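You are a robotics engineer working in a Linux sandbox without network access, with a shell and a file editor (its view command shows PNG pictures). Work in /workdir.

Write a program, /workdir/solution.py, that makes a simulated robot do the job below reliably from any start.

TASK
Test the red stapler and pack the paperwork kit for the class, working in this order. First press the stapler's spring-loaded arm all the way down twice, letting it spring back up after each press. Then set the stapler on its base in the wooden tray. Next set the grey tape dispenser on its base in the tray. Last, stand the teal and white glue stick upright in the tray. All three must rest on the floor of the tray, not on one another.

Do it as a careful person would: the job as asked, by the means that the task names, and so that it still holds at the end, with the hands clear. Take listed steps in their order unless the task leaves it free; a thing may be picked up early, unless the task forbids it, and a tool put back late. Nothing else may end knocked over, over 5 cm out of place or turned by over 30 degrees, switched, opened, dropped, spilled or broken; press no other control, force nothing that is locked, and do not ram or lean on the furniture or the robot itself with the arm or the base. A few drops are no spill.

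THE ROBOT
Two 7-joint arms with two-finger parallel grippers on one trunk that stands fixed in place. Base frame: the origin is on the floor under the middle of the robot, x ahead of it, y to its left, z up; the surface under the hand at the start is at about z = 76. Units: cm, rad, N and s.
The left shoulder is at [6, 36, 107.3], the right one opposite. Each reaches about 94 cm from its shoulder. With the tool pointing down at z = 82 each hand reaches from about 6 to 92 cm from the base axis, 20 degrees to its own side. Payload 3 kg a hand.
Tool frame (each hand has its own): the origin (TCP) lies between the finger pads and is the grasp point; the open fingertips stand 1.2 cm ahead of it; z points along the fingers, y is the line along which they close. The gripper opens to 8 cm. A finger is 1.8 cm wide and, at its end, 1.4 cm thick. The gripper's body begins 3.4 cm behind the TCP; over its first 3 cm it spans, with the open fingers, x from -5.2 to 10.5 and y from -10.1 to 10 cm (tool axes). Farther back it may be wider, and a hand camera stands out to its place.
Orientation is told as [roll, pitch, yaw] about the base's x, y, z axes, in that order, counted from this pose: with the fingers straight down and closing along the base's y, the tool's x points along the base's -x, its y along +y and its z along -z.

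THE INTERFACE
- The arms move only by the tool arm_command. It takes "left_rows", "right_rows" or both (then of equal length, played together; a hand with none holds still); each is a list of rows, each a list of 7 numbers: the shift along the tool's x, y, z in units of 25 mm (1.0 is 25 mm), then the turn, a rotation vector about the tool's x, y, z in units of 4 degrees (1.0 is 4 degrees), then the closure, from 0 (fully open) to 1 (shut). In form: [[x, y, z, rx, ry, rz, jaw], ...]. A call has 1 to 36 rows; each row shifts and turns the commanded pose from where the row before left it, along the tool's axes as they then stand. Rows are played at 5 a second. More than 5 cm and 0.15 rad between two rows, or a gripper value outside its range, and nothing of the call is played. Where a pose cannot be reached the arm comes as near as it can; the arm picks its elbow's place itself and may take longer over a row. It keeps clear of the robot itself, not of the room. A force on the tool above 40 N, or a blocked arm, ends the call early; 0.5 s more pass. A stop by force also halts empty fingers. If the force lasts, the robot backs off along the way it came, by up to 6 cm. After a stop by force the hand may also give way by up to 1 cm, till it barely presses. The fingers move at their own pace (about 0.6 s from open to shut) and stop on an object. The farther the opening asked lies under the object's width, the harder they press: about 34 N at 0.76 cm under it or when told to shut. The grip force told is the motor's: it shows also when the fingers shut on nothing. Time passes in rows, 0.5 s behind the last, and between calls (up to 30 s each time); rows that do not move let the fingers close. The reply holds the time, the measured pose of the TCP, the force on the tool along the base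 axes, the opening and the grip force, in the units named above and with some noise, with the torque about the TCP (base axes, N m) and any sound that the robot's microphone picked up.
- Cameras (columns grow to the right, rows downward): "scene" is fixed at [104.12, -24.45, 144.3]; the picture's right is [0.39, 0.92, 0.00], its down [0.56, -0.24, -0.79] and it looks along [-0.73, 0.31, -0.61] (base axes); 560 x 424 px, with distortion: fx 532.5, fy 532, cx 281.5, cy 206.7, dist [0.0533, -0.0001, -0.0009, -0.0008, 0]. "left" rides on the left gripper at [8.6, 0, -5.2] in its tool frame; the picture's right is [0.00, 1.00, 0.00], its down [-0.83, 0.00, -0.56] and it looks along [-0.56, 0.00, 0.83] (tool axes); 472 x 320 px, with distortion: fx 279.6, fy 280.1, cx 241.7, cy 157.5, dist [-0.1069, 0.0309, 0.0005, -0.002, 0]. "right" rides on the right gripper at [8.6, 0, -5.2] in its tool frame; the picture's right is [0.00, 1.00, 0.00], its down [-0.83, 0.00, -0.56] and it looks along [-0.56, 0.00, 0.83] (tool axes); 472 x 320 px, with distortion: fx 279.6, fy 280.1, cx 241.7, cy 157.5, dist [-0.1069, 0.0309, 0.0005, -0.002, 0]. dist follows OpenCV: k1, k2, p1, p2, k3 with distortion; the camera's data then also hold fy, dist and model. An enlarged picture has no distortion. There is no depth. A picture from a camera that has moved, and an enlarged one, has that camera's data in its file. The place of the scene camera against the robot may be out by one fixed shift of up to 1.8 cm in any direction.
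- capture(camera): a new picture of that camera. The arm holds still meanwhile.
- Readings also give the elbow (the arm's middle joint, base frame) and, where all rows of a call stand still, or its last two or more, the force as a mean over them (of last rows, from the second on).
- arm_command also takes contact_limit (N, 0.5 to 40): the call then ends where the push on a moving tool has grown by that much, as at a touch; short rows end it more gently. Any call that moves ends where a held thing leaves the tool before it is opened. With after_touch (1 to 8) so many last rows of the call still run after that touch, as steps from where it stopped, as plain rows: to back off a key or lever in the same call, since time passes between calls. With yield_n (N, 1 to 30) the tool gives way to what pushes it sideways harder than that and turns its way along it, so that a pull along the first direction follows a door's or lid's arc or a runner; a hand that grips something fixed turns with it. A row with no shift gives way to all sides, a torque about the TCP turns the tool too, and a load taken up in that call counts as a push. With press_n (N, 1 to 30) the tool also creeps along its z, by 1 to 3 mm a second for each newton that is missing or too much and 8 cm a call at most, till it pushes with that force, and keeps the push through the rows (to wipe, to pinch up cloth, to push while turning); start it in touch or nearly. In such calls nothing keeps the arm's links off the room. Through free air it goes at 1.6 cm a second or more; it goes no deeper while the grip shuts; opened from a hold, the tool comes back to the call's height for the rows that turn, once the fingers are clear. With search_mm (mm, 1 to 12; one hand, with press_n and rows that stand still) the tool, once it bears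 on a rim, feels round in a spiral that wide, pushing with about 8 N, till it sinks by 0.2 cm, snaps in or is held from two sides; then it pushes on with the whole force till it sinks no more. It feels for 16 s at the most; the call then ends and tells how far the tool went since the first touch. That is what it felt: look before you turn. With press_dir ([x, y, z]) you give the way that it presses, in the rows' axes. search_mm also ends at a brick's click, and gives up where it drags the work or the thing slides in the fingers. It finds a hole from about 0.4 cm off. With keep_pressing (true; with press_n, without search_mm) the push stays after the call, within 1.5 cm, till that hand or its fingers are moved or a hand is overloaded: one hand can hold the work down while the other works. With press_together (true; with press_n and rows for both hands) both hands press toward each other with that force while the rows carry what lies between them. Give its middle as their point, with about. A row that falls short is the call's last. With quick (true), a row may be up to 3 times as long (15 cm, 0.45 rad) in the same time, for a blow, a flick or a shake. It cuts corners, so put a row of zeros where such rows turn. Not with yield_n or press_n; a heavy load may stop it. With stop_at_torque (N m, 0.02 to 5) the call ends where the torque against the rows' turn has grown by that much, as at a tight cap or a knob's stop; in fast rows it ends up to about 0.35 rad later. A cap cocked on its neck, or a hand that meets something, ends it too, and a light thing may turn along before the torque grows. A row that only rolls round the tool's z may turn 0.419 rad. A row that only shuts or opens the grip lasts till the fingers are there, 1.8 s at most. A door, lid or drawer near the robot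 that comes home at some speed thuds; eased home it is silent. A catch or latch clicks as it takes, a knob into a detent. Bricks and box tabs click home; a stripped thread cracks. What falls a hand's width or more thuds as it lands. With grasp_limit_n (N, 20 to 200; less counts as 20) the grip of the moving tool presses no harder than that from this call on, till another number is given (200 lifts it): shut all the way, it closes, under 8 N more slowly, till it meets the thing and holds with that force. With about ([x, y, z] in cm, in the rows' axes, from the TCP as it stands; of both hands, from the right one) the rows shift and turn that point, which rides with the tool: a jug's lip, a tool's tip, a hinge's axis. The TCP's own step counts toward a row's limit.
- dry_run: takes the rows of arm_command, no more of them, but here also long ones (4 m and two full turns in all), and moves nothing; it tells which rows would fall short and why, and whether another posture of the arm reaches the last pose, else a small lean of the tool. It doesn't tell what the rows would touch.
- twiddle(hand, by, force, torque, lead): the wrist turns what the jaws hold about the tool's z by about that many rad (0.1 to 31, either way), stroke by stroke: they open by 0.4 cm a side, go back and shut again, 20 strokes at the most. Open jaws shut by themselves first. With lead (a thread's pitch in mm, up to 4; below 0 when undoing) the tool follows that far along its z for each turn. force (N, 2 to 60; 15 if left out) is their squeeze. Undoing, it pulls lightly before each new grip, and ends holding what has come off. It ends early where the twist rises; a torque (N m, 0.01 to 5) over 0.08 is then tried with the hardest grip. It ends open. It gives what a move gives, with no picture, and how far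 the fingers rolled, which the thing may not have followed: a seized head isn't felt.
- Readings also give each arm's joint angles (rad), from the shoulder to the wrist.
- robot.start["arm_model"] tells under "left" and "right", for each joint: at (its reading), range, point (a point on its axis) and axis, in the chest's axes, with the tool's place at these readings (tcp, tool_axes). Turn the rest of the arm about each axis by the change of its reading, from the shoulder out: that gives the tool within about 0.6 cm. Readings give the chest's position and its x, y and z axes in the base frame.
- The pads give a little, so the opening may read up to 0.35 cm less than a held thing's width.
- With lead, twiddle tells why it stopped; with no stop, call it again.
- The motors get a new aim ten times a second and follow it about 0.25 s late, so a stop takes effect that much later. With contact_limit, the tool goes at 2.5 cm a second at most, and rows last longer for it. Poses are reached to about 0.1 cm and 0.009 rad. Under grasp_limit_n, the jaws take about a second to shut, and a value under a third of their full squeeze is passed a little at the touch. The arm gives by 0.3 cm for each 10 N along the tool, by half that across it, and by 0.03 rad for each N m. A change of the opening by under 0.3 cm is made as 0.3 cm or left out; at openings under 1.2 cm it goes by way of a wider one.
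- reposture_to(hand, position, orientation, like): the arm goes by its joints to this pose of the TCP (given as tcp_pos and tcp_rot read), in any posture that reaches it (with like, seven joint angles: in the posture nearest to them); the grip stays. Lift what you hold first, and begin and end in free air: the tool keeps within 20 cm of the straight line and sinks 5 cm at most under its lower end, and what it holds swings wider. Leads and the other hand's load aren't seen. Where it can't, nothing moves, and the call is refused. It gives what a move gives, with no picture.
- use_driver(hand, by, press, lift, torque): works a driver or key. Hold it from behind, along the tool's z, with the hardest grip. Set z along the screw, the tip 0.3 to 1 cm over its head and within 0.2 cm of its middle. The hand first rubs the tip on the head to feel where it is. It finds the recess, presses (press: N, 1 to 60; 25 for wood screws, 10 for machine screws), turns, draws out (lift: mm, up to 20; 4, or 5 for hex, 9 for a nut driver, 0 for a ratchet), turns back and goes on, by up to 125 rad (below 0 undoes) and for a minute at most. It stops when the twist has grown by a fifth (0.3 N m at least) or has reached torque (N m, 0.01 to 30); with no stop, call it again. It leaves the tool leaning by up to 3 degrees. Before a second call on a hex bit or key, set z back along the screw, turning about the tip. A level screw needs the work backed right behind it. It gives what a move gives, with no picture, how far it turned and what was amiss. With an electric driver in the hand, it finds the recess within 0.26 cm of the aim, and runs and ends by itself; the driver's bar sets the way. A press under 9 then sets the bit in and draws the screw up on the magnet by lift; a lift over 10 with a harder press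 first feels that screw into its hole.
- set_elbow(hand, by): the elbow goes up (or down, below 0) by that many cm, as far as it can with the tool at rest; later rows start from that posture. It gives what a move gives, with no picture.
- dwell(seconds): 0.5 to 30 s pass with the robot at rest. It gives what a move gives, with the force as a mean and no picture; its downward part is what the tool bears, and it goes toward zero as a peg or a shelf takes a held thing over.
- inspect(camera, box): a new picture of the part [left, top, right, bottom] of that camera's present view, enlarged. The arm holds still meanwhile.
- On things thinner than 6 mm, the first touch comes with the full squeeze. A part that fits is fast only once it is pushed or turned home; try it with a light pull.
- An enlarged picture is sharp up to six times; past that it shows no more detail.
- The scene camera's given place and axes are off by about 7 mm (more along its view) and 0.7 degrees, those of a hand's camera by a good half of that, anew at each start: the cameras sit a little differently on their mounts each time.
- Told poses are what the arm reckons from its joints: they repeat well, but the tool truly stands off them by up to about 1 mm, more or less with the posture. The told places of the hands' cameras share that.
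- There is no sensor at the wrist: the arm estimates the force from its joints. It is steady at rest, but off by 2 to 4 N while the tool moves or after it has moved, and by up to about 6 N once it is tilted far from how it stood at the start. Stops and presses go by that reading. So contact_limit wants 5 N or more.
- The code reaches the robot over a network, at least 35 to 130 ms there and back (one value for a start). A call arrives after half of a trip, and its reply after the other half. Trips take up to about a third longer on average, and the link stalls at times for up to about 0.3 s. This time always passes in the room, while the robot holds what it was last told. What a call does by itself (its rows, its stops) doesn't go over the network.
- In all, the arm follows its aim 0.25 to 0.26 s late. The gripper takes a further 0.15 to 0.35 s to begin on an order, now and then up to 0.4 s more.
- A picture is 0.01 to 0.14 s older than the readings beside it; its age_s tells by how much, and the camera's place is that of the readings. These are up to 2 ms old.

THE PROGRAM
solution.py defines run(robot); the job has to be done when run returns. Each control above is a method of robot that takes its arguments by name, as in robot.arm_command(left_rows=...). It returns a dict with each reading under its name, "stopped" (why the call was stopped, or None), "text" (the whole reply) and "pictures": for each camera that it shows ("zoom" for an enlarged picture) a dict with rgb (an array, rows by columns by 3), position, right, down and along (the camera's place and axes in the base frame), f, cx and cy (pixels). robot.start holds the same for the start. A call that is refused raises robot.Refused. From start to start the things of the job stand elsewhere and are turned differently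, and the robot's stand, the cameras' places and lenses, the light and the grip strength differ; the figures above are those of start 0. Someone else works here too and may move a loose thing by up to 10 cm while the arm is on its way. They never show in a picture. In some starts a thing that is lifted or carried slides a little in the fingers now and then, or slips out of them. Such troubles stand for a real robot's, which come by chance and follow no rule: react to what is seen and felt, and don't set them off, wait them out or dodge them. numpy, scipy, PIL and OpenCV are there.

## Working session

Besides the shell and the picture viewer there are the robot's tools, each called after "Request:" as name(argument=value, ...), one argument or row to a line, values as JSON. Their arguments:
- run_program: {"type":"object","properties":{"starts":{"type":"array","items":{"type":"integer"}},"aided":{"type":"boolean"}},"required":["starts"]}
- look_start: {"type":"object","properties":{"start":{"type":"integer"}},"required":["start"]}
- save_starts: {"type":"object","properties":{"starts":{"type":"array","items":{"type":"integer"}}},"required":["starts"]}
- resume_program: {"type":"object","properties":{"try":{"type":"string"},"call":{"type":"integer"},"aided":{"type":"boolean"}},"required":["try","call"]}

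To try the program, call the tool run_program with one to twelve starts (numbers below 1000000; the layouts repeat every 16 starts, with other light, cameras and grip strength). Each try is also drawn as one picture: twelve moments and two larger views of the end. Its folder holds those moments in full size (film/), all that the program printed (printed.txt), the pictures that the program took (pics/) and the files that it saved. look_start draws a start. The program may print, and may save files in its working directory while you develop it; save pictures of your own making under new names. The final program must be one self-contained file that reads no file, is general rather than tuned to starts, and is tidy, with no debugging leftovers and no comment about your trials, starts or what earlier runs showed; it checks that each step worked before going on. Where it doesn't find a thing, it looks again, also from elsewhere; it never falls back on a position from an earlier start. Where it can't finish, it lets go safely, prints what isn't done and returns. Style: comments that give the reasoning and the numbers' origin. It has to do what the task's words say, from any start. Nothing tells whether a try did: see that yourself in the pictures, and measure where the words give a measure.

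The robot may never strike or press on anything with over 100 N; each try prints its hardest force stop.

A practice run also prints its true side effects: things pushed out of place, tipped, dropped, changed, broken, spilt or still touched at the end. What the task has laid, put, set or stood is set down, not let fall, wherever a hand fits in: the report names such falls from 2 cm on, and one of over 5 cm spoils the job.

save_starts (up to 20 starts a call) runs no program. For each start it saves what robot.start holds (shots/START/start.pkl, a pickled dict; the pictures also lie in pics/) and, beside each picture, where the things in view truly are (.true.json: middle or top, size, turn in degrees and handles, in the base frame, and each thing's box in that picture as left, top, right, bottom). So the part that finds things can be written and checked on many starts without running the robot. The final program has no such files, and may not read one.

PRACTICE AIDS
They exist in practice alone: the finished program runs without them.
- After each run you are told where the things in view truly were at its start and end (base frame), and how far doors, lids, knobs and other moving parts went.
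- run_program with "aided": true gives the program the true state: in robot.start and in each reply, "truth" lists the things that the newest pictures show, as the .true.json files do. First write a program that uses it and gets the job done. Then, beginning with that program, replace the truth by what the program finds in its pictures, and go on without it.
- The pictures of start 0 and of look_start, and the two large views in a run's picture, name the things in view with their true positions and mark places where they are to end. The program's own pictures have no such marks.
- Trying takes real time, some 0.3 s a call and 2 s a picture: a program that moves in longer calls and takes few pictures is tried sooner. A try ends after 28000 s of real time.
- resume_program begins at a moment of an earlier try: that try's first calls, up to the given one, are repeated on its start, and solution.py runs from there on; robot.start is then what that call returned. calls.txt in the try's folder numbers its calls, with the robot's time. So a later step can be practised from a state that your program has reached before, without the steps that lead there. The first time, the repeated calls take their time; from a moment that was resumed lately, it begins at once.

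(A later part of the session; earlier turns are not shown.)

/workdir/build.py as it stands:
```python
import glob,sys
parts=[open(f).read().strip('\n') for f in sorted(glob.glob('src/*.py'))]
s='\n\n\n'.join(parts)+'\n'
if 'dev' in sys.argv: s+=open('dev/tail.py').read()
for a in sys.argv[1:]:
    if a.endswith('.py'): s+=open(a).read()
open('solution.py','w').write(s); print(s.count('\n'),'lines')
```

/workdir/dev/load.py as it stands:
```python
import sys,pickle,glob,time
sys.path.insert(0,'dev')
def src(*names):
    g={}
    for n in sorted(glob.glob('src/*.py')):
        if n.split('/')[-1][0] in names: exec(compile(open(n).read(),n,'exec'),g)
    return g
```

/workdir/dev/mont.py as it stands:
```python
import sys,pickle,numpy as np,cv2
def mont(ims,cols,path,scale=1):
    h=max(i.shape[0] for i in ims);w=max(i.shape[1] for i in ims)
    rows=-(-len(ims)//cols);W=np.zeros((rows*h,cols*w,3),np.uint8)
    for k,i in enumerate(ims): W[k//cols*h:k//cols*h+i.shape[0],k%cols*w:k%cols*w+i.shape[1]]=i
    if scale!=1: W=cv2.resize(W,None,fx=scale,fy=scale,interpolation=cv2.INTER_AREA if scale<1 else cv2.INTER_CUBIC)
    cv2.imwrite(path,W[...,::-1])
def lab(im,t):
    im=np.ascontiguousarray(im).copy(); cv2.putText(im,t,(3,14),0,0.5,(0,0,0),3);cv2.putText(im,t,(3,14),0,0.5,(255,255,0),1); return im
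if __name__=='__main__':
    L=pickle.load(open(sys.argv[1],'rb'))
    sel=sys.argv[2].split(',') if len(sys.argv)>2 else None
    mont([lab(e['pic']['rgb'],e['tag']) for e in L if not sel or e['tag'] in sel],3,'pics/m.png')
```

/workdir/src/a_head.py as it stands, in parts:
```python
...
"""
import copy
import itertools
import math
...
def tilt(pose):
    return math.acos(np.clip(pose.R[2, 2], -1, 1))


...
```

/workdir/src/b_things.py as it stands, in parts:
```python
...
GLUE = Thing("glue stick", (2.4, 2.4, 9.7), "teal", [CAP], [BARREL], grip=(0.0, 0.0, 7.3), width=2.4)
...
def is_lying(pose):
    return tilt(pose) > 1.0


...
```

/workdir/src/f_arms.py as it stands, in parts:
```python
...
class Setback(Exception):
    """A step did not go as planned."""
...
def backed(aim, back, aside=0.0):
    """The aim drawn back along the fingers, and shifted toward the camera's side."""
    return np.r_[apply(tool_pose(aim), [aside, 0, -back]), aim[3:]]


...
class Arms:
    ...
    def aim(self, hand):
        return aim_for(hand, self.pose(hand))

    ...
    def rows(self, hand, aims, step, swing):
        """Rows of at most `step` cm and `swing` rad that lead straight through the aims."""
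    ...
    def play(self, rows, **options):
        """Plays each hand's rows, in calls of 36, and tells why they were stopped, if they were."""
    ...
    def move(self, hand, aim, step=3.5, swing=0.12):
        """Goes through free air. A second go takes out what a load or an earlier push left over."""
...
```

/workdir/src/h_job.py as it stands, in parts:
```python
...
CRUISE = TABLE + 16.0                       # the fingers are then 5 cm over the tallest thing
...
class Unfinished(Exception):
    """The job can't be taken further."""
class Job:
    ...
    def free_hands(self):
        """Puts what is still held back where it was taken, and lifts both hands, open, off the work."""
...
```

```bash
cd /workdir && cat src/f_arms.py src/g_plan.py
```

```text
# ---------------------------------------------------------------- the arms
# An aim is [x, y, z, yaw, pitch] of the TCP. The fingers always close along a level line; a pitch below
# zero leans them forward. The yaw is not wrapped, so that a straight way between two aims never winds
# the wrist through its stop.

SIDES = {"left": 1, "right": -1}
TOOL_DOWN = np.diag([-1.0, 1.0, -1.0])      # the tool's axes with the fingers straight down
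CAMERA, CAMERA_LOOKS = np.array([8.6, 0.0, -5.2]), np.array([-0.56, 0.0, 0.83])     # in the tool frame
OPEN = 8.0
TOUCH = 7.0                                 # N; the force reading wanders by up to 4 N while the arm moves


class Setback(Exception):
    """A step did not go as planned."""


def shoulder(hand):
    return np.array([6.0, 36.0 * SIDES[hand], 107.3])


def easy_yaw(hand, point):
    """The yaw in the middle of the wrist's range: 45 degrees inward of the arm's own bearing."""
    x, y = point[:2] - shoulder(hand)[:2]
    return math.atan2(y, x) - SIDES[hand] * math.pi / 4


def tool_pose(aim):
    return Pose(aim[:3], turn([0, 0, aim[3]]) @ turn([0, aim[4], 0]) @ TOOL_DOWN)


def aim_for(hand, pose):
    """The aim that comes nearest to a pose of the tool."""
    yaw, easy = math.atan2(-pose.R[0, 1], pose.R[1, 1]), easy_yaw(hand, pose.p)
    fingers = pose.R[:, 2] @ turn([0, 0, yaw])
    return np.r_[pose.p, easy + wrap(yaw - easy), math.atan2(-fingers[0], -fingers[2])]


def raised(aim, height):
    return aim + np.r_[height * UP, 0, 0]


def backed(aim, back, aside=0.0):
    """The aim drawn back along the fingers, and shifted toward the camera's side."""
    return np.r_[apply(tool_pose(aim), [aside, 0, -back]), aim[3:]]


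def effort(hand, aim):
    """Near 0 for an easy aim; grows toward the limits of the arm, and is endless beyond them."""
    # From the arm model: the wrist lies 20.7 cm behind the TCP and 8.8 cm toward the arm, it gets 71.9 cm
    # from the shoulder, and the last joint turns 2.87 rad either way.
    pose = tool_pose(aim)
    to_shoulder = (shoulder(hand) - pose.p) @ pose.R + [0, 0, 20.7]
    reach = math.hypot(math.hypot(*to_shoulder[:2]) - 8.8, to_shoulder[2])
    twist = abs(aim[3] - easy_yaw(hand, aim))
    if reach > 70.5 or twist > 2.6:
        return math.inf
    across = max(0.0, -SIDES[hand] * aim[1]) / 40
    return (reach / 70.5) ** 2 + (reach / 70.5) ** 20 + (twist / 2.6) ** 4 + 2 * aim[4] ** 2 + across


class Arms:
    """Moves the hands by absolute aims, works the fingers and takes the pictures."""

    def __init__(self, robot):
        self.robot, self.readings = robot, dict(robot.start)
        self.closure = dict.fromkeys(SIDES, 0.0)
        self.mounts = dict.fromkeys(SIDES, np.zeros(6))

    def call(self, control, **arguments):
        try:
            reply = getattr(self.robot, control)(**arguments)
        except self.robot.Refused as refusal:
            raise Setback(f"{control} was refused: {refusal}") from refusal
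        self.readings.update({key: reply[key] for key in self.readings.keys() & reply.keys()})
        return reply

    def pose(self, hand):
        turned = Rotation.from_euler("xyz", self.readings[hand + "_tcp_rot"]).as_matrix()
        return Pose(np.array(self.readings[hand + "_tcp_pos"], float), turned @ TOOL_DOWN)

    def aim(self, hand):
        return aim_for(hand, self.pose(hand))

    def opening(self, hand):
        return self.readings[hand + "_width"]

    def still(self, hand, count=1):
        return [[0.0] * 6 + [self.closure[hand]]] * count

    def rows(self, hand, aims, step, swing):
        """Rows of at most `step` cm and `swing` rad that lead straight through the aims."""
        rows, pose, here = [], self.pose(hand), self.aim(hand)
        for there in aims:
            way = there - here
            count = max(1, math.ceil(max(np.linalg.norm(way[:3]) / step, np.linalg.norm(way[3:]) / swing)))
            for aim in np.linspace(here, there, count + 1)[1:]:
                change, pose = compose(inverse(pose), tool_pose(aim)), tool_pose(aim)
                rotation = Rotation.from_matrix(change.R).as_rotvec(degrees=True)
                rows.append(np.r_[change.p / 2.5, rotation / 4, self.closure[hand]].tolist())
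            here = there
        return rows

    def play(self, rows, **options):
        """Plays each hand's rows, in calls of 36, and tells why they were stopped, if they were."""
        count = max(map(len, rows.values()))
        rows = {hand + "_rows": own + self.still(hand, count - len(own)) for hand, own in rows.items()}
        for first in range(0, count, 36):
            reply = self.call("arm_command", **{key: own[first:first + 36] for key, own in rows.items()}, **options)
            if reply["stopped"]:
                return reply["stopped"]
        return None

    def move(self, hand, aim, step=3.5, swing=0.12):
        """Goes through free air. A second go takes out what a load or an earlier push left over."""
        for _ in range(2):
            stopped = self.play({hand: self.rows(hand, [aim], step, swing)})
            if stopped:
                raise Setback(stopped)
            miss = abs(self.aim(hand) - aim)
            if miss[:3].max() < 0.35 and miss[3:].max() < 0.03:
                return
        if miss[:3].max() > 1.0 or miss[3:].max() > 0.1:
            raise Setback(f"the {hand} hand fell short")

    def feel(self, hand, aim, step):
        """Goes slowly toward the aim and tells whether it touched something on the way."""
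        stopped = self.play({hand: self.rows(hand, [aim], step, 0.05)}, contact_limit=TOUCH)
        if stopped and "left the tool" in stopped:
            raise Setback(stopped)
        return bool(stopped)

    def can_reach(self, hand, aims):
        reply = self.call("dry_run", **{hand + "_rows": self.rows(hand, aims, 20.0, 0.6)[:36]})
        return not reply.get(f"{hand} hand would fall short")

    def set_fingers(self, hand, opening):
        self.closure[hand] = float(np.clip(1 - opening / OPEN, 0, 1))
        self.play({hand: self.still(hand)})

    def look(self, hand):
        view = View(self.call("capture", camera=hand)["pictures"][hand], hand, self.pose(hand), self.opening(hand))
        view.remount(self.mounts[hand])
        return view
# ---------------------------------------------------------------- planning
# There are several ways to do each step: either hand, the camera toward either end, several places in
# the tray. The hand is 20 cm wide and reaches lower than the glue stick's top, so they are ranked by
# the room they leave as well as by the arm's effort.

BODY = box((-5.2, 10.5), (-10.1, 10.1), (-3.4, -12.0))      # the gripper's body in the tool frame
RELEASE = 1.1                               # the fingers open this much wider to let go
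WALL_GAP = 1.2                              # room left to the tray's walls, four times the error of 3 mm
Route = namedtuple("Route", "cost way goal slot")


def solids(thing, pose):
    """The boxes that a thing fills, each as (corners, axes)."""
    parts = [thing.corners()]
    if thing is TRAY:
        (x, y), heights = INSIDE, (0, TRAY.size[2])
        parts = [part * [side, side, 1] for side in (-1, 1) for part in (
            box((x, x + BOARD), (-y, y), heights), box((-x - BOARD, x + BOARD), (y, y + BOARD), heights))]
    return [(apply(pose, part), pose.R) for part in parts]


def hand_solids(aim, opening):
    pose = tool_pose(aim)
    return [(apply(pose, part), pose.R) for part in (BODY, finger(opening, -1), finger(opening, 1))]


def clearance(these, those):
    """The least gap between two sets of solids, measured along their own axes; below 0 they overlap."""
    least = math.inf
    for (a, a_axes), (b, b_axes) in itertools.product(these, those):
        axes = np.hstack([a_axes, b_axes])
        a, b = a @ axes, b @ axes
        least = min(least, np.maximum(a.min(0) - b.max(0), b.min(0) - a.max(0)).max())
    return least


def obstacles(poses, *but):
    return [solid for thing, pose in poses.items() if thing not in but for solid in solids(thing, pose)]


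def crowding(these, poses, but):
    """The cost of the gaps to the other things: none from 1.5 cm on, more than any effort under 3 mm."""
    gaps = np.array([clearance(these, solids(thing, pose)) for thing, pose in poses.items() if thing is not but])
    return (np.maximum(1.5 - gaps, 0) + 20 * np.maximum(0.3 - gaps, 0)).sum()


def aims_at(thing, pose, point):
    """All (hand, aim) with the TCP at this point of the thing and the fingers closing across it."""
    target = apply(pose, point)
    if thing is GLUE and is_lying(pose):
        # Standing it up takes a quarter turn, so the hand leans toward the foot as far as its body allows:
        # 40 degrees with the camera on top, 23 with the camera below. The fingertips stay off the table.
        yaw = math.atan2(pose.R[1, 2], pose.R[0, 2])
        turns = [turn([0, 0, yaw]) @ turn([0, 0.7, 0]), turn([0, 0, yaw + math.pi]) @ turn([0, -0.4, 0])]
        target = target + 0.55 * UP
    elif thing is GLUE:
        # It is round, so any yaw will do, and the hand may lean to reach a far one.
        turns = [turn([0, 0, yaw]) @ turn([0, pitch, 0])
                 for yaw in np.radians(range(0, 360, 30)) for pitch in (0, -0.25, 0.25, -0.5, 0.5)]
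    else:
        turns = [pose.R, pose.R @ turn([0, 0, math.pi])]
    return [(hand, aim_for(hand, Pose(target, R @ TOOL_DOWN))) for hand in SIDES for R in turns]


def ranked(choices, poses, thing, opening):
    """(cost, hand, aim) for the choices within reach, best first."""
    costs = [(effort(hand, aim), hand, aim) for hand, aim in choices]
    return sorted(((cost + crowding(hand_solids(aim, opening), poses, thing), hand, aim)
                   for cost, hand, aim in costs if cost < math.inf), key=lambda choice: choice[0])


def slots(thing, poses):
    """Free places in the tray, as (cost, pose).

    The stapler and the dispenser go into two corners at one end, along the long walls. That leaves 3.6 cm
    between them for a finger, and a strip of 6.5 cm at the other end for the glue stick.
    """
    tray, around = poses[TRAY], obstacles(poses, thing)
    if thing is GLUE:
        spots = itertools.product((-8.3, -4.0, 0.0, 4.0, 8.3), (-4.0, -2.0, 0.0, 2.0, 4.0))
    else:
        x, y = INSIDE - WALL_GAP - np.array(thing.size[:2]) / 2
        spots = itertools.product((-x, x), (-y, y))
    packed = [apply(inverse(tray), poses[other].p) for other in KIT[:KIT.index(thing)]]
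    free = []
    for x, y in spots:
        slot = compose(tray, standing(x, y, 0.0, BOARD))
        gap = clearance(solids(thing, slot), around)
        if gap > 0.5:
            staggered = thing is DISPENSER and x * packed[0][0] < 0
            free.append((5.0 * staggered + (max(0.0, 2.5 - gap) if thing is GLUE else 0.0), slot))
    return sorted(free, key=lambda each: each[0])[:4]


def way_to(start, goal, thing, hold, poses):
    """Aims from above `start` to above `goal`, as low as may be, so that what slips doesn't fall far."""
    # The glue stick can slide 2 cm down its long cap and still be held, so it gets more room over the rim.
    foot = TABLE + TRAY.size[2] + (2.5 if thing is GLUE else 1.6)
    count = 3 + int(np.linalg.norm(goal[:2] - start[:2]) / 2.5 + abs(goal[3] - start[3]) / 0.2)
    way, around = np.linspace(start, goal, count), obstacles(poses, thing, TRAY)
    for aim in way:
        aim[2] += foot - apply(compose(tool_pose(aim), hold), thing.corners())[:, 2].min()
        while (clearance(solids(thing, compose(tool_pose(aim), hold)), around) < 1.5
               or clearance(hand_solids(aim, thing.width), around) < 0.8):
            aim[2] += 1.0
    heights = np.pad(way[:, 2], 1, "edge")
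    way[:, 2] = np.max([heights[:-2], heights[1:-1], heights[2:]], axis=0)      # climb early, come down late
    return way


def routes(hand, start, thing, hold, poses, places):
    """The ways to take a thing, held at `hold` in the tool frame, from the aim `start` to one of the places."""
    goals = []
    for (cost, slot), spin in itertools.product(places, np.radians(range(0, 360, 30 if thing is GLUE else 180))):
        goal = aim_for(hand, compose(compose(slot, standing(0, 0, spin, 0.0)), inverse(hold)))
        cost += effort(hand, goal) + 0.2 * abs(goal[3] - start[3]) + 0.01 * np.linalg.norm(goal[:2] - start[:2])
        if cost < math.inf:
            goals.append((cost + crowding(hand_solids(goal, thing.width + RELEASE), poses, thing), goal))
    for cost, goal in sorted(goals, key=lambda each: each[0])[:4]:
        way = way_to(start, goal, thing, hold, poses)
        cost += 0.15 * (way[:, 2].max() - goal[2]) + max(effort(hand, aim) for aim in way)
        if cost < math.inf:
            yield Route(cost, way, goal, compose(tool_pose(goal), hold))


def transfers(thing, poses, places):
    """(cost, hand, grasp, route) for the ways to take a thing to one of the places, best first."""
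    found = []
    for cost, hand, grasp in ranked(aims_at(thing, poses[thing], thing.grip), poses, thing, OPEN)[:6]:
        hold = compose(inverse(tool_pose(grasp)), poses[thing])
        found += [(cost + route.cost, hand, grasp, route) for route in routes(hand, grasp, thing, hold, poses, places)]
    return sorted(found, key=lambda each: each[0])


def places_for(thing, poses):
    """The thing's slots. The stapler's choice settles the other two, so their cost counts toward it."""
    places = slots(thing, poses)
    if thing is not STAPLER:
        return places
    weighed = []
    for cost, slot in places:
        later = {**poses, STAPLER: slot}
        for other in (DISPENSER, GLUE):
            ways = transfers(other, later, slots(other, later)[:2])
            cost += ways[0][0] if ways else 50.0
            if ways:
                later[other] = ways[0][3].slot
        weighed.append((cost, slot))
    return weighed
```

```bash
cd /workdir && cat src/h_job.py; cat dev/tail.py dev/drop.py dev/d1.py dev/tr.sh
```

```text
# ---------------------------------------------------------------- the job

# Both hands look at once, 24 cm to either side of these aims: straight down, then from the left and from
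# the right. From some 35 cm up, that shows the table from both arms' sides and each thing several times.
SURVEY = ((57, 0, 112, 0.0, 0.4), (60, 12, 108, -1.2, 0.0), (60, -12, 108, 1.2, 0.0))
SEARCH = ((55, 0), (55, 35), (55, -35), (80, 0), (75, 35), (75, -35))       # spots that cover the reach
CRUISE = TABLE + 16.0                       # the fingers are then 5 cm over the tallest thing
FOUND = 0.45                                # true sightings score 0.6 or more, lookalikes 0.4 or less
SLIDE = 1.0                                 # a thing may slide this far in the fingers unseen
ATTEMPTS = 8


class Unfinished(Exception):
    """The job can't be taken further."""


class Job:
    def __init__(self, robot):
        self.arms = Arms(robot)
        self.poses = {}                     # where each thing was last seen
        self.holding = None                 # (hand, thing, its pose in the tool frame, the aim it was taken at)
        self.false_alarms = 0
        self.presses = 0
        self.packed = set()
        self.vacated = []                   # free spots on the table

    # ---- moving about

    def rise(self, hand):
        here = self.arms.aim(hand)
        if here[2] < CRUISE - 1:
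            # Drawing back along leaning fingers also brings a stretched arm in.
            self.arms.move(hand, backed(here, (CRUISE - here[2]) / max(math.cos(here[4]), 0.7)))

    def park(self, hand):
        """Takes a hand out to its own side, clear of all that the other one may have to reach."""
        side = SIDES[hand]
        aim = np.array([44.0, 54.0 * side, 104.0, -0.6 * side, 0.0])
        if np.linalg.norm(self.arms.aim(hand)[:3] - aim[:3]) > 5:
            self.rise(hand)
            self.arms.move(hand, aim, 4.5)

    def reachable(self, hand, aims):
        """Makes way for this hand and asks the robot whether it can go through the aims."""
        self.park("left" if hand == "right" else "right")
        self.rise(hand)
        return self.arms.can_reach(hand, aims)

    # ---- looking

    def survey(self):
        views = []
        for aim in SURVEY:
            self.arms.play({hand: self.arms.rows(hand, [np.add(aim, [0, 24 * side, 0, 0, 0])], 4.0, 0.13)
                            for hand, side in SIDES.items()})
            views += [self.arms.look(hand) for hand in SIDES]
        self.arms.mounts = calibrate(views)
        for view in views:
            view.remount(self.arms.mounts[view.hand])
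        for thing in (TRAY, *KIT):
            self.find(thing, views)
        self.vacated = [self.poses[thing] for thing in KIT]

    def sight(self, views, thing):
        """Seeks a thing in the views. If they show it well and from more than one side, its pose is noted."""
        sighting = locate(views, thing, self.poses) if views else NOTHING
        if sighting.shown < (1.0 if thing is TRAY else 1.5):
            return False, sighting
        # No lookalike will lie just where the thing was, so less is asked there.
        unmoved = thing in self.poses and displacement(thing, sighting.pose, self.poses[thing]) < 1.0
        if sighting.score < FOUND - 0.15 * unmoved:
            return False, sighting
        self.poses[thing] = sighting.pose
        return True, sighting

    def look_round(self, spot, distance, twists=(0.9, 0.0, -0.9)):
        """Views of a spot from several sides, by the hand that gets there more easily."""
        target, options = np.r_[spot[:2], TABLE + 3], {}
        for hand in SIDES:
            aims = []
            for twist in twists:
                tools = [tool_pose(np.r_[target, easy_yaw(hand, target) + (twist + 0.5) * SIDES[hand], pitch])
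                         for pitch in (0.0, -0.25, -0.5)]
                tools = [Pose(apply(tool, -CAMERA - distance * CAMERA_LOOKS), tool.R) for tool in tools]
                aims.append(min((aim_for(hand, tool) for tool in tools), key=lambda aim: effort(hand, aim)))
            options[hand] = aims
        hand = min(SIDES, key=lambda hand: sum(min(effort(hand, aim), 9) for aim in options[hand]))
        views = []
        self.arms.set_fingers(hand, OPEN)
        for aim in options[hand]:
            if self.reachable(hand, [aim]):
                self.arms.move(hand, aim)
                views.append(self.arms.look(hand))
        return views

    def find(self, thing, views=()):
        """Finds a thing in these views, else looks again: where it was last seen, then all over the table."""
        sure, sighting = self.sight(views, thing)
        if sure:
            return
        last = self.poses.get(thing, sighting.pose)
        spots = [np.array(spot, float) for spot in SEARCH]
        if last is not None:
            spots = [last.p[:2]] + sorted(spots, key=lambda spot: np.linalg.norm(spot - last.p[:2]))
        for spot in spots:
            # What shows only at the rim of the views is looked at again from nearer by.
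            for distance, twists in ((36 if thing is TRAY else 30, (0.9, 0.0, -0.9)), (34, (-1.3, -0.4, 0.5))):
                views = self.look_round(spot, distance, twists)
                sure, sighting = self.sight(views, thing)
                if sure:
                    return
                if sighting.score < 0.2:
                    break
                spot = sighting.pose.p[:2]
        raise Unfinished(f"the {thing.name} can't be found")

    def confirm(self, hand, thing, tolerance, whole=True):
        """Checks in a new picture that the thing is still in its place; a whole view also refines the place."""
        view = self.arms.look(hand)
        sighting = fit([view], thing, self.poses[thing])
        shift = displacement(thing, sighting.pose, self.poses[thing])
        # A glint can spoil one view again and again: ask less each time that nothing had moved after all.
        missing = sighting.score < FOUND - 0.2 * self.false_alarms and (whole or sighting.shown > 0.1)
        if missing or (sighting.score > 0.2 and shift > tolerance):
            raise Setback(f"the {thing.name} is not where it was")
        if whole and sighting.score > FOUND:
            self.poses[thing] = sighting.pose
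        return view

    def aim_again(self, hand, aim, thing, point):
        """The aim, brought up to date with the thing's newest pose."""
        choices = [choice for side, choice in aims_at(thing, self.poses[thing], point) if side == hand]
        return min(choices, key=lambda choice: abs(choice - aim)[3:].sum())

    def hover_aim(self, hand, aim, thing):
        """Over the thing's middle and 4 cm to the camera's side, so that all of it shows beyond the fingers."""
        middle = apply(self.poses[thing], np.multiply(thing.grip, UP))
        return backed(np.r_[middle, aim[3:]], 12.0, 4.0)

    # ---- pressing the stapler

    def press(self):
        """Presses the arm down with the shut fingers, as many times as are still missing."""
        point = np.array([PRESS_AT, 0.0, PRESSED_TOP + 1.2])        # the fingertips are 1.2 cm ahead of the TCP
        for _, hand, aim in ranked(aims_at(STAPLER, self.poses[STAPLER], point), self.poses, STAPLER, 0.0):
            if self.reachable(hand, [self.hover_aim(hand, aim, STAPLER), aim]):
                break
        else:
            raise Unfinished("the stapler is out of reach")
        self.arms.closure[hand] = 1.0
        self.arms.move(hand, self.hover_aim(hand, aim, STAPLER))
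        self.confirm(hand, STAPLER, 1.5)
        while self.presses < 2:
            aim = self.aim_again(hand, aim, STAPLER, point)
            self.arms.move(hand, raised(aim, 4.5))
            if self.arms.feel(hand, raised(aim, 2.3), 0.5):          # the cover at rest is 1.5 cm over the aim
                raise Setback("something is in the way over the stapler")
            self.confirm(hand, STAPLER, 1.5, whole=False)
            self.push_home(hand, aim)
            self.presses += 1
            self.arms.move(hand, raised(aim, 4.5), 1.0)
            self.arms.move(hand, self.hover_aim(hand, aim, STAPLER))
            self.check_sprung_back(hand)

    def push_home(self, hand, aim):
        """Pushes on past the end of the stroke till the stop shows: twice the spring's force, at its height."""
        idle = self.arms.readings[hand + "_wrist_force"][2]
        rows = self.arms.rows(hand, [raised(aim, -0.6)], 0.4, 0.05)  # the arm gives 0.3 cm for each 10 N
        for _ in range(3):
            if self.arms.play({hand: rows + self.arms.still(hand, 3)}):
                break
            force = self.arms.readings[hand + "_wrist_force"][2] - idle
            height = self.arms.aim(hand)[2] - aim[2]
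            if force > 12 and abs(height) < 0.35:
                return
            if force > 12 or height < -0.35:
                break
            rows = [[0.0, 0.0, 0.2 / 2.5, 0.0, 0.0, 0.0, 1.0]]
        raise Setback("the stapler's arm was not felt to reach its stop")

    def check_sprung_back(self, hand):
        for _ in range(3):
            view = self.confirm(hand, STAPLER, 2.0)
            pose = self.poses[STAPLER]
            if fit([view], STAPLER, pose).score > fit([view], STAPLER, pressed_down(pose)).score - 0.05:
                return
            self.arms.call("dwell", seconds=1.0)
        raise Unfinished("the stapler's arm stays down")

    # ---- packing

    def pack(self, thing):
        # What only fell into the tray is taken again and set down properly.
        if thing in self.packed and self.stands_in_tray(thing):
            return
        self.packed.discard(thing)
        places = places_for(thing, self.poses)
        if is_lying(self.poses[thing]):
            # The steeply leaning hand may not fit at the tray; the stick is then first stood on the table.
            places += [(3.0, spot) for spot in self.vacated]
        for _, hand, grasp, route in transfers(thing, self.poses, places)[:12]:
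            if self.reachable(hand, [self.hover_aim(hand, grasp, thing), grasp, route.way[0], route.way[-1], route.goal]):
                break
        else:
            raise Unfinished(f"the {thing.name} can't be brought into the tray")
        self.pick(hand, thing, grasp)
        goal = self.carry([(0.0, route.slot)])
        self.set_down(goal)
        self.packed.add(thing)
        self.arms.move(hand, self.hover_aim(hand, goal, thing))
        view = self.confirm(hand, thing, 1.5)
        self.check_tray(view)
        if not self.stands_in_tray(thing):
            raise Setback(f"the {thing.name} is not in the tray")

    def pick(self, hand, thing, grasp):
        self.arms.closure[hand] = 0.0
        self.arms.move(hand, self.hover_aim(hand, grasp, thing))
        self.confirm(hand, thing, 1.5)
        self.arms.move(hand, backed(self.aim_again(hand, grasp, thing, thing.grip), 6.0))
        self.confirm(hand, thing, 0.8)
        grasp = self.aim_again(hand, grasp, thing, thing.grip)
        # A stop on the way down may be the force reading's own drift, so it is tried once more.
        if all(self.arms.feel(hand, grasp, 0.5) and self.arms.aim(hand)[2] > grasp[2] + 0.5 for _ in range(2)):
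            raise Setback(f"the hand touched something on its way to the {thing.name}")
        self.confirm(hand, thing, 1.2, whole=False)
        self.arms.set_fingers(hand, 0.0)
        self.arms.play({hand: self.arms.still(hand, 2)})
        if abs(self.arms.opening(hand) - thing.width) > 0.5:
            raise Setback(f"the fingers did not close on the {thing.name}")
        hold = compose(inverse(tool_pose(np.r_[grasp[:2], self.arms.aim(hand)[2], grasp[3:]])), self.poses[thing])
        self.holding = (hand, thing, hold, grasp)

    def check_hold(self):
        """Looks at the held thing and at the tray, and tells whether either has shifted."""
        hand, thing, hold, grasp = self.holding
        if abs(self.arms.opening(hand) - thing.width) > 0.7:
            raise Setback(f"the {thing.name} has slipped out")
        view = self.arms.look(hand)
        pose = compose(view.tool, hold)
        # Between the pads it can slide two ways and pivot; it can't move across them.
        x, y, z = view.tool.R.T
        freedom = np.array([[*0.7 * x, 0, 0, 0], [*1.5 * z, 0, 0, 0], [*0.15 * y, 0, 0, 0],
                            [*0.12 * np.cross(y, pose.p - view.tool.p), *0.12 * y]])
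        starts = [Pose(pose.p - slide * UP, pose.R) for slide in (0.0, 1.2, 2.4)]
        sighting = max((fit([view], thing, start, freedom) for start in starts), key=lambda each: each.score)
        # One close view tells the depth poorly, so only a clear slide counts; the way has room for less.
        slid = (sighting.score > max(0.7, fit([view], thing, pose, 0.2 * freedom).score + 0.15)
                and displacement(thing, sighting.pose, pose) > SLIDE)
        if slid:
            pose = sighting.pose
            self.holding = (hand, thing, compose(inverse(view.tool), pose), grasp)
        self.poses[thing] = pose
        self.check_tray(view)
        return slid

    def check_tray(self, view):
        view = view.without(points for points, _ in obstacles(self.poses, TRAY))
        sighting = fit([view], TRAY, self.poses[TRAY])
        if sighting.shown > 0.12 and sighting.score < 0.3 - 0.2 * self.false_alarms:
            raise Setback("the tray is not where it was")
        if sighting.shown > 0.55 and sighting.score > 0.6:
            self.poses[TRAY] = sighting.pose

    def carry(self, places):
        """Takes the held thing to above one of the places, and gives the aim at which it will stand there."""
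        for _ in range(5):
            hand, thing, hold, _ = self.holding
            found = routes(hand, self.arms.aim(hand), thing, hold, self.poses, places)
            route = min(found, key=lambda each: each.cost, default=None)
            if route is None:
                break
            for leg in [route.way[:1]] + np.array_split(route.way[1:], math.ceil(len(route.way) / 7)):
                # Gently: 5 cm a second straight up, 10 cm a second along the way.
                stopped = self.arms.play({hand: self.arms.rows(hand, leg, 1.0 if len(leg) == 1 else 2.0, 0.1)})
                if stopped or np.linalg.norm(self.arms.aim(hand)[:3] - leg[-1, :3]) > 1.0:
                    raise Setback(stopped or f"the {hand} hand fell short")
                if self.check_hold():
                    break
            else:
                return route.goal
        raise Setback(f"the {thing.name} can't be set down as it is held")

    def lower(self, hand, goal):
        """Lowers the held thing till it bears on something, and tells how far over the goal that is."""
        for depth in (0.6, 1.5):
            if self.arms.feel(hand, raised(goal, -depth), 0.25):
                break
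        return self.arms.aim(hand)[2] - goal[2]

    def set_down(self, goal):
        hand, thing, hold, _ = self.holding
        level = compose(tool_pose(goal), hold).p[2]
        for _ in range(3):
            if self.lower(hand, goal) < 0.5:
                break
            # Too high: it has slid in the fingers, or stands on something, or the force reading drifted.
            self.check_hold()
            if apply(self.poses[thing], thing.corners())[:, 2].min() < level + SLIDE:
                break
        else:
            raise Setback(f"the {thing.name} met something on its way down")
        self.let_go(level)

    def let_go(self, level):
        hand, thing, hold, _ = self.holding
        pose = compose(self.arms.pose(hand), hold)
        self.poses[thing] = standing(*pose.p[:2], heading(pose), level)
        self.holding = None
        self.arms.set_fingers(hand, thing.width + RELEASE)
        self.arms.move(hand, raised(self.arms.aim(hand), 5.0), 1.5)
        self.arms.closure[hand] = 0.0

    def stands_in_tray(self, thing):
        pose = self.poses[thing]
        return (tilt(pose) < 0.1 and abs(pose.p[2] - FLOOR) < 0.5
                and within_walls(apply(pose, thing.corners()), self.poses[TRAY], 0.6))

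    def inspect(self):
        """Looks at the tray from several sides and strikes off what does not stand in it."""
        views = self.look_round(self.poses[TRAY].p, 36)
        for thing in (*self.packed, TRAY):
            self.find(thing, views)
        self.packed = {thing for thing in self.packed if self.stands_in_tray(thing)}

    # ---- coping

    def free_hands(self):
        """Puts what is still held back where it was taken, and lifts both hands, open, off the work."""
        if self.holding:
            hand, thing, hold, grasp = self.holding
            try:
                if abs(self.arms.opening(hand) - thing.width) < 0.7:
                    way = way_to(self.arms.aim(hand), grasp, thing, hold, self.poses)
                    if not self.arms.play({hand: self.arms.rows(hand, way, 1.5, 0.1)}):
                        self.lower(hand, grasp)
                        self.let_go(TABLE)
            except Setback:
                pass
            if self.holding:
                self.poses[thing] = compose(self.arms.pose(hand), hold)
                self.holding = None
        for hand in SIDES:
            if self.arms.aim(hand)[2] < CRUISE - 1:
                if self.arms.opening(hand) > 1.0:
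                    self.arms.set_fingers(hand, self.arms.opening(hand) + RELEASE)
                self.rise(hand)

    def recover(self, thing):
        """After a setback: frees the hands, then finds the thing and the tray anew."""
        self.free_hands()
        before = dict(self.poses)
        self.find(thing)
        self.inspect()
        moved = max(displacement(each, before[each], self.poses[each]) for each in (thing, TRAY))
        self.false_alarms = self.false_alarms + 1 if moved < 0.8 else 0

    def persist(self, thing, step):
        self.false_alarms = 0
        for attempt in range(ATTEMPTS):
            try:
                if attempt:
                    self.recover(thing)
                return step()
            except Setback as setback:
                print(f"Setback: {setback}")
        raise Unfinished(f"the {thing.name} gave one setback after another")

    def run(self):
        self.survey()
        self.persist(STAPLER, self.press)
        for _ in range(3):
            for thing in KIT:
                self.persist(thing, lambda: self.pack(thing))
            self.persist(TRAY, self.inspect)
            if len(self.packed) == len(KIT):
                break
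        else:
            raise Unfinished("the kit does not stay in the tray")
        for hand in SIDES:
            self.park(hand)


def run(robot):
    job = Job(robot)
    try:
        job.run()
        print("Done: the stapler is tested and the kit is packed.")
    except (Unfinished, Setback) as reason:
        job.free_hands()
        missing = ["press the stapler twice"] * (job.presses < 2)
        missing += [f"set the {thing.name} in the tray" for thing in KIT if thing not in job.packed]
        print(f"Stopped, as {reason}. Not done: {'; '.join(missing) or 'clear the hands'}.")


# ---- DEV ONLY
import pickle as _pk, time as _time, traceback as _tb, builtins as _bi
_LOG = open('trace.txt', 'w'); _VIEWS = []; _TRUTH = {}; _ST = {'n': 0, 't': 0, 'job': None, 'rel': None}
_NAMES = {'stapler': STAPLER, 'tape dispenser': DISPENSER, 'glue stick': GLUE, 'wooden project tray': TRAY}
np.set_printoptions(precision=2, suppress=True, linewidth=200)
def _log(*a): _bi.print(_ST['n'], _ST['t'], *a, file=_LOG, flush=True)
def print(*a): _log('PRINT', *a); _bi.print(_ST['n'], _ST['t'], *[str(x)[:110] for x in a])
class _Robot:
    def __init__(s, r): s.r = r; s.start = r.start; s.Refused = r.Refused; s.note(r.start)
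    def note(s, rep):
        _ST['t'] = rep.get('time', _ST['t']); t = rep.get('truth'); job = _ST['job']
        if t:
            if isinstance(t, dict): t = t.get('things', t)
            for x in t:
                o = _TRUTH.get(x['name']); _TRUTH[x['name']] = x
                if x['name'] == 'stapler arm' and o and abs(o['now'] - x['now']) > .7: _log('HINGE', x['now'])
                if x['name'] in _NAMES and o and job:
                    if job.holding and job.holding[1] is _NAMES[x['name']]:
                        h = job.holding[0]
                        if h + '_tcp_pos' in rep:
                            R = Rotation.from_euler('xyz', rep[h + '_tcp_rot']).as_matrix() @ TOOL_DOWN; rel = R.T @ (np.array(x['centre']) - rep[h + '_tcp_pos'])
                            if _ST['rel'] is None or np.abs(rel - _ST['rel'][0]).max() > .35 or abs(x['tilt'] - _ST['rel'][1]) > 2:
                                _log('HELD' if _ST['rel'] is None else 'SLID', x['name'], rel, 'tilt', x['tilt'], x['foot_top_z'], rep[h + '_width']); _ST['rel'] = (rel, x['tilt'])
                    elif np.abs(np.array(x['centre']) - o['centre']).max() > .35: _log('MOVED', x['name'], o['centre'], o['yaw'], '->', x['centre'], x['yaw'], 'tilt', x['tilt'])
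        if job and not job.holding: _ST['rel'] = None
        for l in rep['text'].split('\n'):
            if l.startswith(('heard', 'left hand', 'right hand')) or (l.startswith('stopped') and 'as was asked' not in l): _log('TEXT', l[:220])
    def __getattr__(s, k):
        def f(**a):
            rep = getattr(s.r, k)(**a); _ST['n'] += 1; s.note(rep)
            if k == 'capture': _ST['pic'] = rep['pictures'][a['camera']]
            if k == 'dry_run' and not _ST.get('dry'): _ST['dry'] = 1; _log('DRY', {q: v for q, v in rep.items() if q not in ('truth', 'pictures')})
            return rep
        return f
def _wrap(cls, name, after=None):
    g = getattr(cls, name)
    def f(s, *a, **k):
        if not after: _log('>', name, *[x.name if isinstance(x, Thing) else x for x in a if isinstance(x, (Thing, str, np.ndarray))])
        r = g(s, *a, **k)
        if after: after(s, r, *a)
        return r
    setattr(cls, name, f)
def _seen(s, v, hand):
    job = _ST['job']; _VIEWS.append(dict(n=_ST['n'], tag=_tb.extract_stack()[-3].name, hand=hand, pic=_ST['pic'], pose=tuple(v.tool), opening=v.opening, mount=s.mounts[hand], truth=dict(_TRUTH), poses={t.name: tuple(p) for t, p in job.poses.items()}))
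_wrap(Arms, 'look', _seen)
for _n in ('find', 'press', 'push_home', 'pack', 'pick', 'carry', 'set_down', 'let_go', 'recover', 'erect', 'inspect'):
    if hasattr(Job, _n): _wrap(Job, _n)
_wrap(Arms, 'feel', lambda s, r, h, aim, st: _log('feel', r, 'dz', (s.aim(h) - aim)[:3], s.readings[h + '_wrist_force']))
_ch = Job.check_hold
def _check_hold(s):
    h0 = s.holding[2]; r = _ch(s); _VIEWS[-1]['hold'] = (s.holding[1].name, tuple(h0))
    if r: _log('SEEN-SLIDE', s.holding[2].p - h0.p, np.degrees(Rotation.from_matrix(s.holding[2].R @ h0.R.T).as_rotvec()), _err(s.holding[1], s.poses[s.holding[1]]))
    return r
Job.check_hold = _check_hold
def _err(thing, pose):
    x = [t for n, t in _TRUTH.items() if _NAMES.get(n) is thing]
    if not x or pose is None: return ''
    return 'err %s %.0f' % (apply(pose, [0, 0, 1.6 if thing is STAPLER else thing.size[2] / 2]) - x[0]['centre'], 0 if thing is GLUE else math.degrees(wrap((heading(pose) - math.radians(x[0]['yaw'])) * (2 if thing is TRAY else 1)) / (2 if thing is TRAY else 1)))
_fit, _locate = fit, locate
def fit(views, thing, pose, *a):
    r = _fit(views, thing, pose, *a); who = _tb.extract_stack()[-2].name
    if who not in ('locate', 'locate_fallen', '<genexpr>', '<listcomp>'): _log('  fit', who, thing.name, '%.2f (%.2f) shift %.2f' % (r.score, r.shown, displacement(thing, r.pose, pose)), _err(thing, r.pose))
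    return r
def locate(views, thing, *a):
    r = _locate(views, thing, *a); _log('  locate', thing.name, '%.2f (%.2f)' % (r.score, r.shown), '' if r.pose is None else '%s tilt %.0f up %s' % (r.pose.p, math.degrees(tilt(r.pose)), r.pose.R[:, 2]), _err(thing, r.pose)); return r
_wrap(Job, 'push_home', lambda s, r, h, aim: _log('pressed', s.arms.aim(h)[2] - aim[2], s.arms.readings[h + '_wrist_force']))
_wrap(Job, '__init__', lambda s, r, *a: _ST.update(job=s))
_run = run
def run(robot):
    try: _run(_Robot(robot))
    finally:
        _log('END cpu', round(_time.process_time(), 1), {n: (t['centre'], t['tilt']) for n, t in _TRUTH.items() if n in _NAMES}); _pk.dump(_VIEWS, open('log.pkl', 'wb'))


# ---- DEV ONLY: let a thing go on its way, once, to practise the recovery
_D = {'done': set()}
_play = Arms.play
def _dplay(s, rows, **o):
    job = _ST['job']
    if job.holding and not o and _tb.extract_stack()[-2].name == 'carry':
        hand, thing, hold, grasp = job.holding
        if 'rng' not in _D: _D['rng'] = np.random.default_rng(int(s.robot.start['pictures']['left']['rgb'].astype(int).sum()))
        if thing.name in DROP and thing not in _D['done']:
            lo, hi = DROP[thing.name]; lim = _D.setdefault(thing, _D['rng'].uniform(lo, hi))
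            own = rows[hand]; pose = s.pose(hand)
            for k, r in enumerate(own):
                pose = compose(pose, Pose(np.array(r[:3]) * 2.5, turn(np.radians(np.array(r[3:6]) * 4))))
                total = np.linalg.norm(_D['slot'][:2] - grasp[:2])
                if np.linalg.norm(pose.p[:2] - grasp[:2]) >= max(0, total - lim) and pose.p[2] > grasp[2] + 3.5:
                    _D['done'].add(thing); _log('TEXT INJECT drop', thing.name, '%.1f cm before' % lim, pose.p)
                    c = max(0.0, 1 - (thing.width + 0.8) / 8); d = (_D['slot'] - pose.p) * [1, 1, 0]; d = d / np.linalg.norm(d) * 2 @ pose.R / 2.5
                    _play(s, {hand: own[:k] + [r[:6] + [c] for r in (own[k:k + 3] + [d.tolist() + [0, 0, 0]] * 3)[:3]]})
                    return 'the held thing left the tool (injected)'
    return _play(s, rows, **o)
Arms.play = _dplay
_carry = Job.carry
def _dcarry(s, places): _D['slot'] = places[0][1].p; return _carry(s, places)
Job.carry = _dcarry
DROP = {'stapler': (8, 17), 'tape dispenser': (8, 17), 'glue stick': (12, 22)}
#!/bin/bash
# brief trace: events only, with the line before each Setback
for d in "$@"; do echo "== $d"; grep -B1 -h "PRINT Set" $d/trace.txt | grep -v '^--' > /tmp/sb; grep -E "MOVED|SLID|TEXT|PRINT|erect" $d/trace.txt | grep -v 'heard: thud' > /tmp/ev; cat /tmp/sb /tmp/ev | awk '!s[$0]++' | sort -s -n -k1,1 | cut -c1-170; done
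```

```bash
cd /workdir; ls runs | tail -20; bash dev/tr.sh runs/011_start12; cat dev/common.py dev/show.py
```

```text
009_start12
009_start13
009_start14
009_start15
009_start16
009_start20
009_start21
009_start6
009_start7
009_start9
010_start12
010_start13
010_start15
010_start7
011_start12
011_start13
011_start15
011_start6
011_start7
011_start9
== runs/011_start12
14 19.1 MOVED stapler [55.3, 24.3, 77.6] -6.0 -> [55.2, 24.8, 77.6] -5.0 tilt 0
15 20.7 MOVED stapler [55.2, 24.8, 77.6] -5.0 -> [53.0, 31.7, 77.6] 19.0 tilt 0
16 20.7   fit confirm stapler 0.00 (0.34) shift 0.00 err [ 2.29 -7.5   0.  ] -26
16 20.7 PRINT Setback: the stapler is not where it was
69 77.6 TEXT INJECT drop stapler 15.6 cm before [49.43 16.85 84.47]
70 80.1 SLID stapler [1.   1.04 4.19] tilt 56 [76.2, 84.3] 4.35
70 80.1 PRINT Setback: the held thing left the tool (injected)
71 81.5 MOVED stapler [48.3, 14.4, 80.3] -26.0 -> [47.6, 12.9, 79.9] -21.0 tilt 88
105 112.8   fit confirm stapler 0.22 (1.00) shift 0.44 err [-0.48 -0.51 -1.18] -5
105 112.8 PRINT Setback: the stapler is not where it was
158 161.2   fit confirm stapler 0.29 (1.00) shift 0.30 err [-0.48  0.03 -0.59] 3
158 161.2 PRINT Setback: the stapler is not where it was
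181 183.8   fit confirm stapler 0.26 (1.00) shift 0.51 err [-0.49 -0.08 -0.62] 3
181 183.8 PRINT Setback: the stapler is not where it was
209 213.6 TEXT heard: thud
209 213.6 MOVED stapler [47.6, 12.9, 79.9] -21.0 -> [47.5, 11.7, 79.9] -13.0 tilt 91
210 214.6 PRINT Setback: the fingers did not close on the stapler
211 215.8 MOVED stapler [47.5, 11.7, 79.9] -13.0 -> [47.5, 12.2, 79.9] -19.0 tilt 89
255 259.1   fit confirm stapler 0.40 (1.00) shift 0.31 err [-0.94 -0.61 -1.71] 1
255 259.1 PRINT Setback: the stapler is not where it was
298 301.2   fit confirm stapler 0.36 (1.00) shift 0.40 err [-0.52 -0.7  -1.68] -165
298 301.2 PRINT Setback: the stapler is not where it was
300 303.5 TEXT left hand out of reach, approached as far as the arm can: row 2 (row 2: the arm is stretched; short by 2.3 cm and 0.0 rad)
301 304.4 TEXT left hand out of reach, approached as far as the arm can: row 1 (row 1: the arm is stretched; short by 2.2 cm and 0.0 rad)
301 304.4 PRINT Setback: the left hand fell short
303 306.2 TEXT left hand out of reach, approached as far as the arm can: row 1 (row 1: the arm is stretched; short by 2.7 cm and 0.0 rad)
304 307.0 TEXT left hand out of reach, approached as far as the arm can: row 1 (row 1: the arm is stretched; short by 2.6 cm and 0.0 rad)
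from load import *
globals().update(src(*'abcdefgh'))
from geo import frame
from mont import mont,lab
np.set_printoptions(precision=2,suppress=True,linewidth=200)
TN={'stapler':STAPLER,'tape dispenser':DISPENSER,'glue stick':GLUE,'wooden project tray':TRAY}
def wrapd(a,p=360): return (a+p/2)%p-p/2
def tp(T,n):
    o,R=frame(T[n])
    if n=='stapler' and 'stapler arm' in T: ax=T['stapler arm']['axis']; R=turn([0,0,math.atan2(ax[0],-ax[1])])
    return Pose(o,R)
def err(p,q,th):
    d=(p.p-q.p)@q.R
    return np.r_[d[:2],0 if th is GLUE else wrapd(np.degrees(heading(p)-heading(q)),180 if th is TRAY else 360)]
def crop(v,th,p,lbl='',S=240,reach=.8):
    e=edges([v],th,p,reach)
    if not len(e.gap): return None
    uv=v.project(e.points); u2=v.project(e.points+e.pull*e.gap[:,None]/(e.pull**2).sum(1,keepdims=True)); c=(uv.max(0)+uv.min(0))/2; h=max(np.ptp(uv,axis=0).max()*.65,30); k=S/2/h
    A=np.array([[k,0,S/2-k*c[0]],[0,k,S/2-k*c[1]]]); im=cv2.warpAffine(v.rgb.astype(np.uint8),A,(S,S)); cm=cv2.warpAffine((np.dstack([v.colour(th.colour)*200+40]*3)*v.valid[...,None]).astype(np.uint8),A,(S,S))
    for q,q2,ss in zip(uv,u2,e.strength):
        cv2.circle(cm,tuple((q*k+A[:,2]).round().astype(int)),1,(0,255,0),-1)
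        if ss>.1: cv2.circle(cm,tuple((q2*k+A[:,2]).round().astype(int)),1,(255,0,255),-1)
    return np.vstack([lab(im,lbl),cm])
from common import *
def entry(d,n):
    L=pickle.load(open('runs/'+d+'/log.pkl','rb')); return [e for e in L if e['n']==n][0]
def view_of(e):
    v=View(e['pic'],e['hand'],Pose(*e['pose']),e['opening']); v.remount(e['mount']); return v
def full(v,th,p,lbl=''):
    e=edges([v],th,p,.8); im=v.rgb.astype(np.uint8); cm=(np.dstack([v.colour(th.colour)*200+40]*3)*v.valid[...,None]).astype(np.uint8).copy()
    if len(e.gap):
        uv=v.project(e.points); u2=v.project(e.points+e.pull*e.gap[:,None]/(e.pull**2).sum(1,keepdims=True))
        for q,q2,ss in zip(uv,u2,e.strength):
            cv2.circle(cm,tuple(q.round().astype(int)),1,(0,255,0),-1)
            if ss>.1: cv2.circle(cm,tuple(q2.round().astype(int)),1,(255,0,255),-1)
    return [lab(im,lbl),cm]
if __name__=='__main__':
    ims=[]
    for a in sys.argv[1:]:
        d,n,t=a.split(':'); e=entry(d,int(n)); v=view_of(e); name=[k for k in TN if k.startswith(t)][0]; th=TN[name]
        p=tp(e['truth'],name) if name in e['truth'] else Pose(*e['poses'][th.name])
        if th is TRAY: v=v.without(pt for pt,_ in obstacles({q:Pose(*e['poses'][q.name]) for q in KIT if q.name in e['poses']}))
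        s=fit([v],th,p); ims+=full(v,th,s.pose,'%s %.2f (%.2f)'%(a,s.score,s.shown))
    mont(ims,4 if len(ims)>4 else 2,'pics/m.png',.8 if len(ims)>4 else 1)
```

```bash
cd /workdir && python3 - <<'E'
import re
p='src/h_job.py'; s=open(p).read()
s=s.replace('''            # Drawing back along leaning fingers also brings a stretched arm in.
            self.arms.move(hand, backed(here, (CRUISE - here[2]) / max(math.cos(here[4]), 0.7)))
''','''            # Straight back along the fingers. A stretched arm may fall short; only the height matters.
            above = backed(here, (CRUISE - here[2]) / max(math.cos(here[4]), 0.7))
            stopped = self.arms.play({hand: self.arms.rows(hand, [above], 3.5, 0.12)})
            if self.arms.aim(hand)[2] < CRUISE - 4:
                raise Setback(stopped or f"the {hand} hand can't rise")
''')
s=s.replace('''        job.free_hands()
        missing =''','''        with contextlib.suppress(Setback):
            job.free_hands()
        missing =''')
s=s.replace('''        self.packed.discard(thing)
        places =''','''        self.packed.discard(thing)
        if thing is not GLUE and is_lying(self.poses[thing]):
            raise Unfinished(f"the {thing.name} lies on its side")
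        places =''')
open(p,'w').write(s)
p='src/a_head.py'; s=open(p).read(); s=s.replace('import copy\n','import contextlib\nimport copy\n'); open(p,'w').write(s)
p='src/b_things.py'; s=open(p).read(); s=s.replace('return tilt(pose) > 1.0','return tilt(pose) > 0.7'); open(p,'w').write(s)
E
python3 build.py && python3 -c "import solution" && cat dev/t14.py
```

```text
1248 lines
# re-run all multi-view sightings offline
from show import *
import time
for d in sys.argv[1:]:
    L=pickle.load(open(d+'/log.pkl','rb')); out=[]
    groups=[L[:6]]; cur=[]
    for e in L[6:]:
        if e['tag']=='look_round': cur.append(e)
        if len(cur)==3 or (cur and e['tag']!='look_round'): groups.append(cur); cur=[]
    mount={e['hand']:e['mount'] for e in L}
    for g in groups[:4]:
        V=[view_of({**e,'mount':mount[e['hand']]}) for e in g]; e=g[-1]
        P={t:Pose(*e['poses'][t.name]) for t in TN.values() if t.name in e['poses']} or {TRAY:tp(e['truth'],'wooden project tray')}
        o=[]
        for n,t in TN.items():
            t0=time.time(); s=locate(V,t,P if len(P)>1 or t is not TRAY else {})
            if s.pose is None: o.append(n[:2]+' none'); continue
            o.append('%s %.2f(%.1f) t%.0f e%.1f'%(n[:2],s.score,s.shown,np.degrees(tilt(s.pose)),np.linalg.norm(apply(s.pose,t.grip or (0,0,0))-apply(tp(e['truth'],n),t.grip or (0,0,0)))))
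        print(d[-7:],e['n'],' | '.join(o))
```

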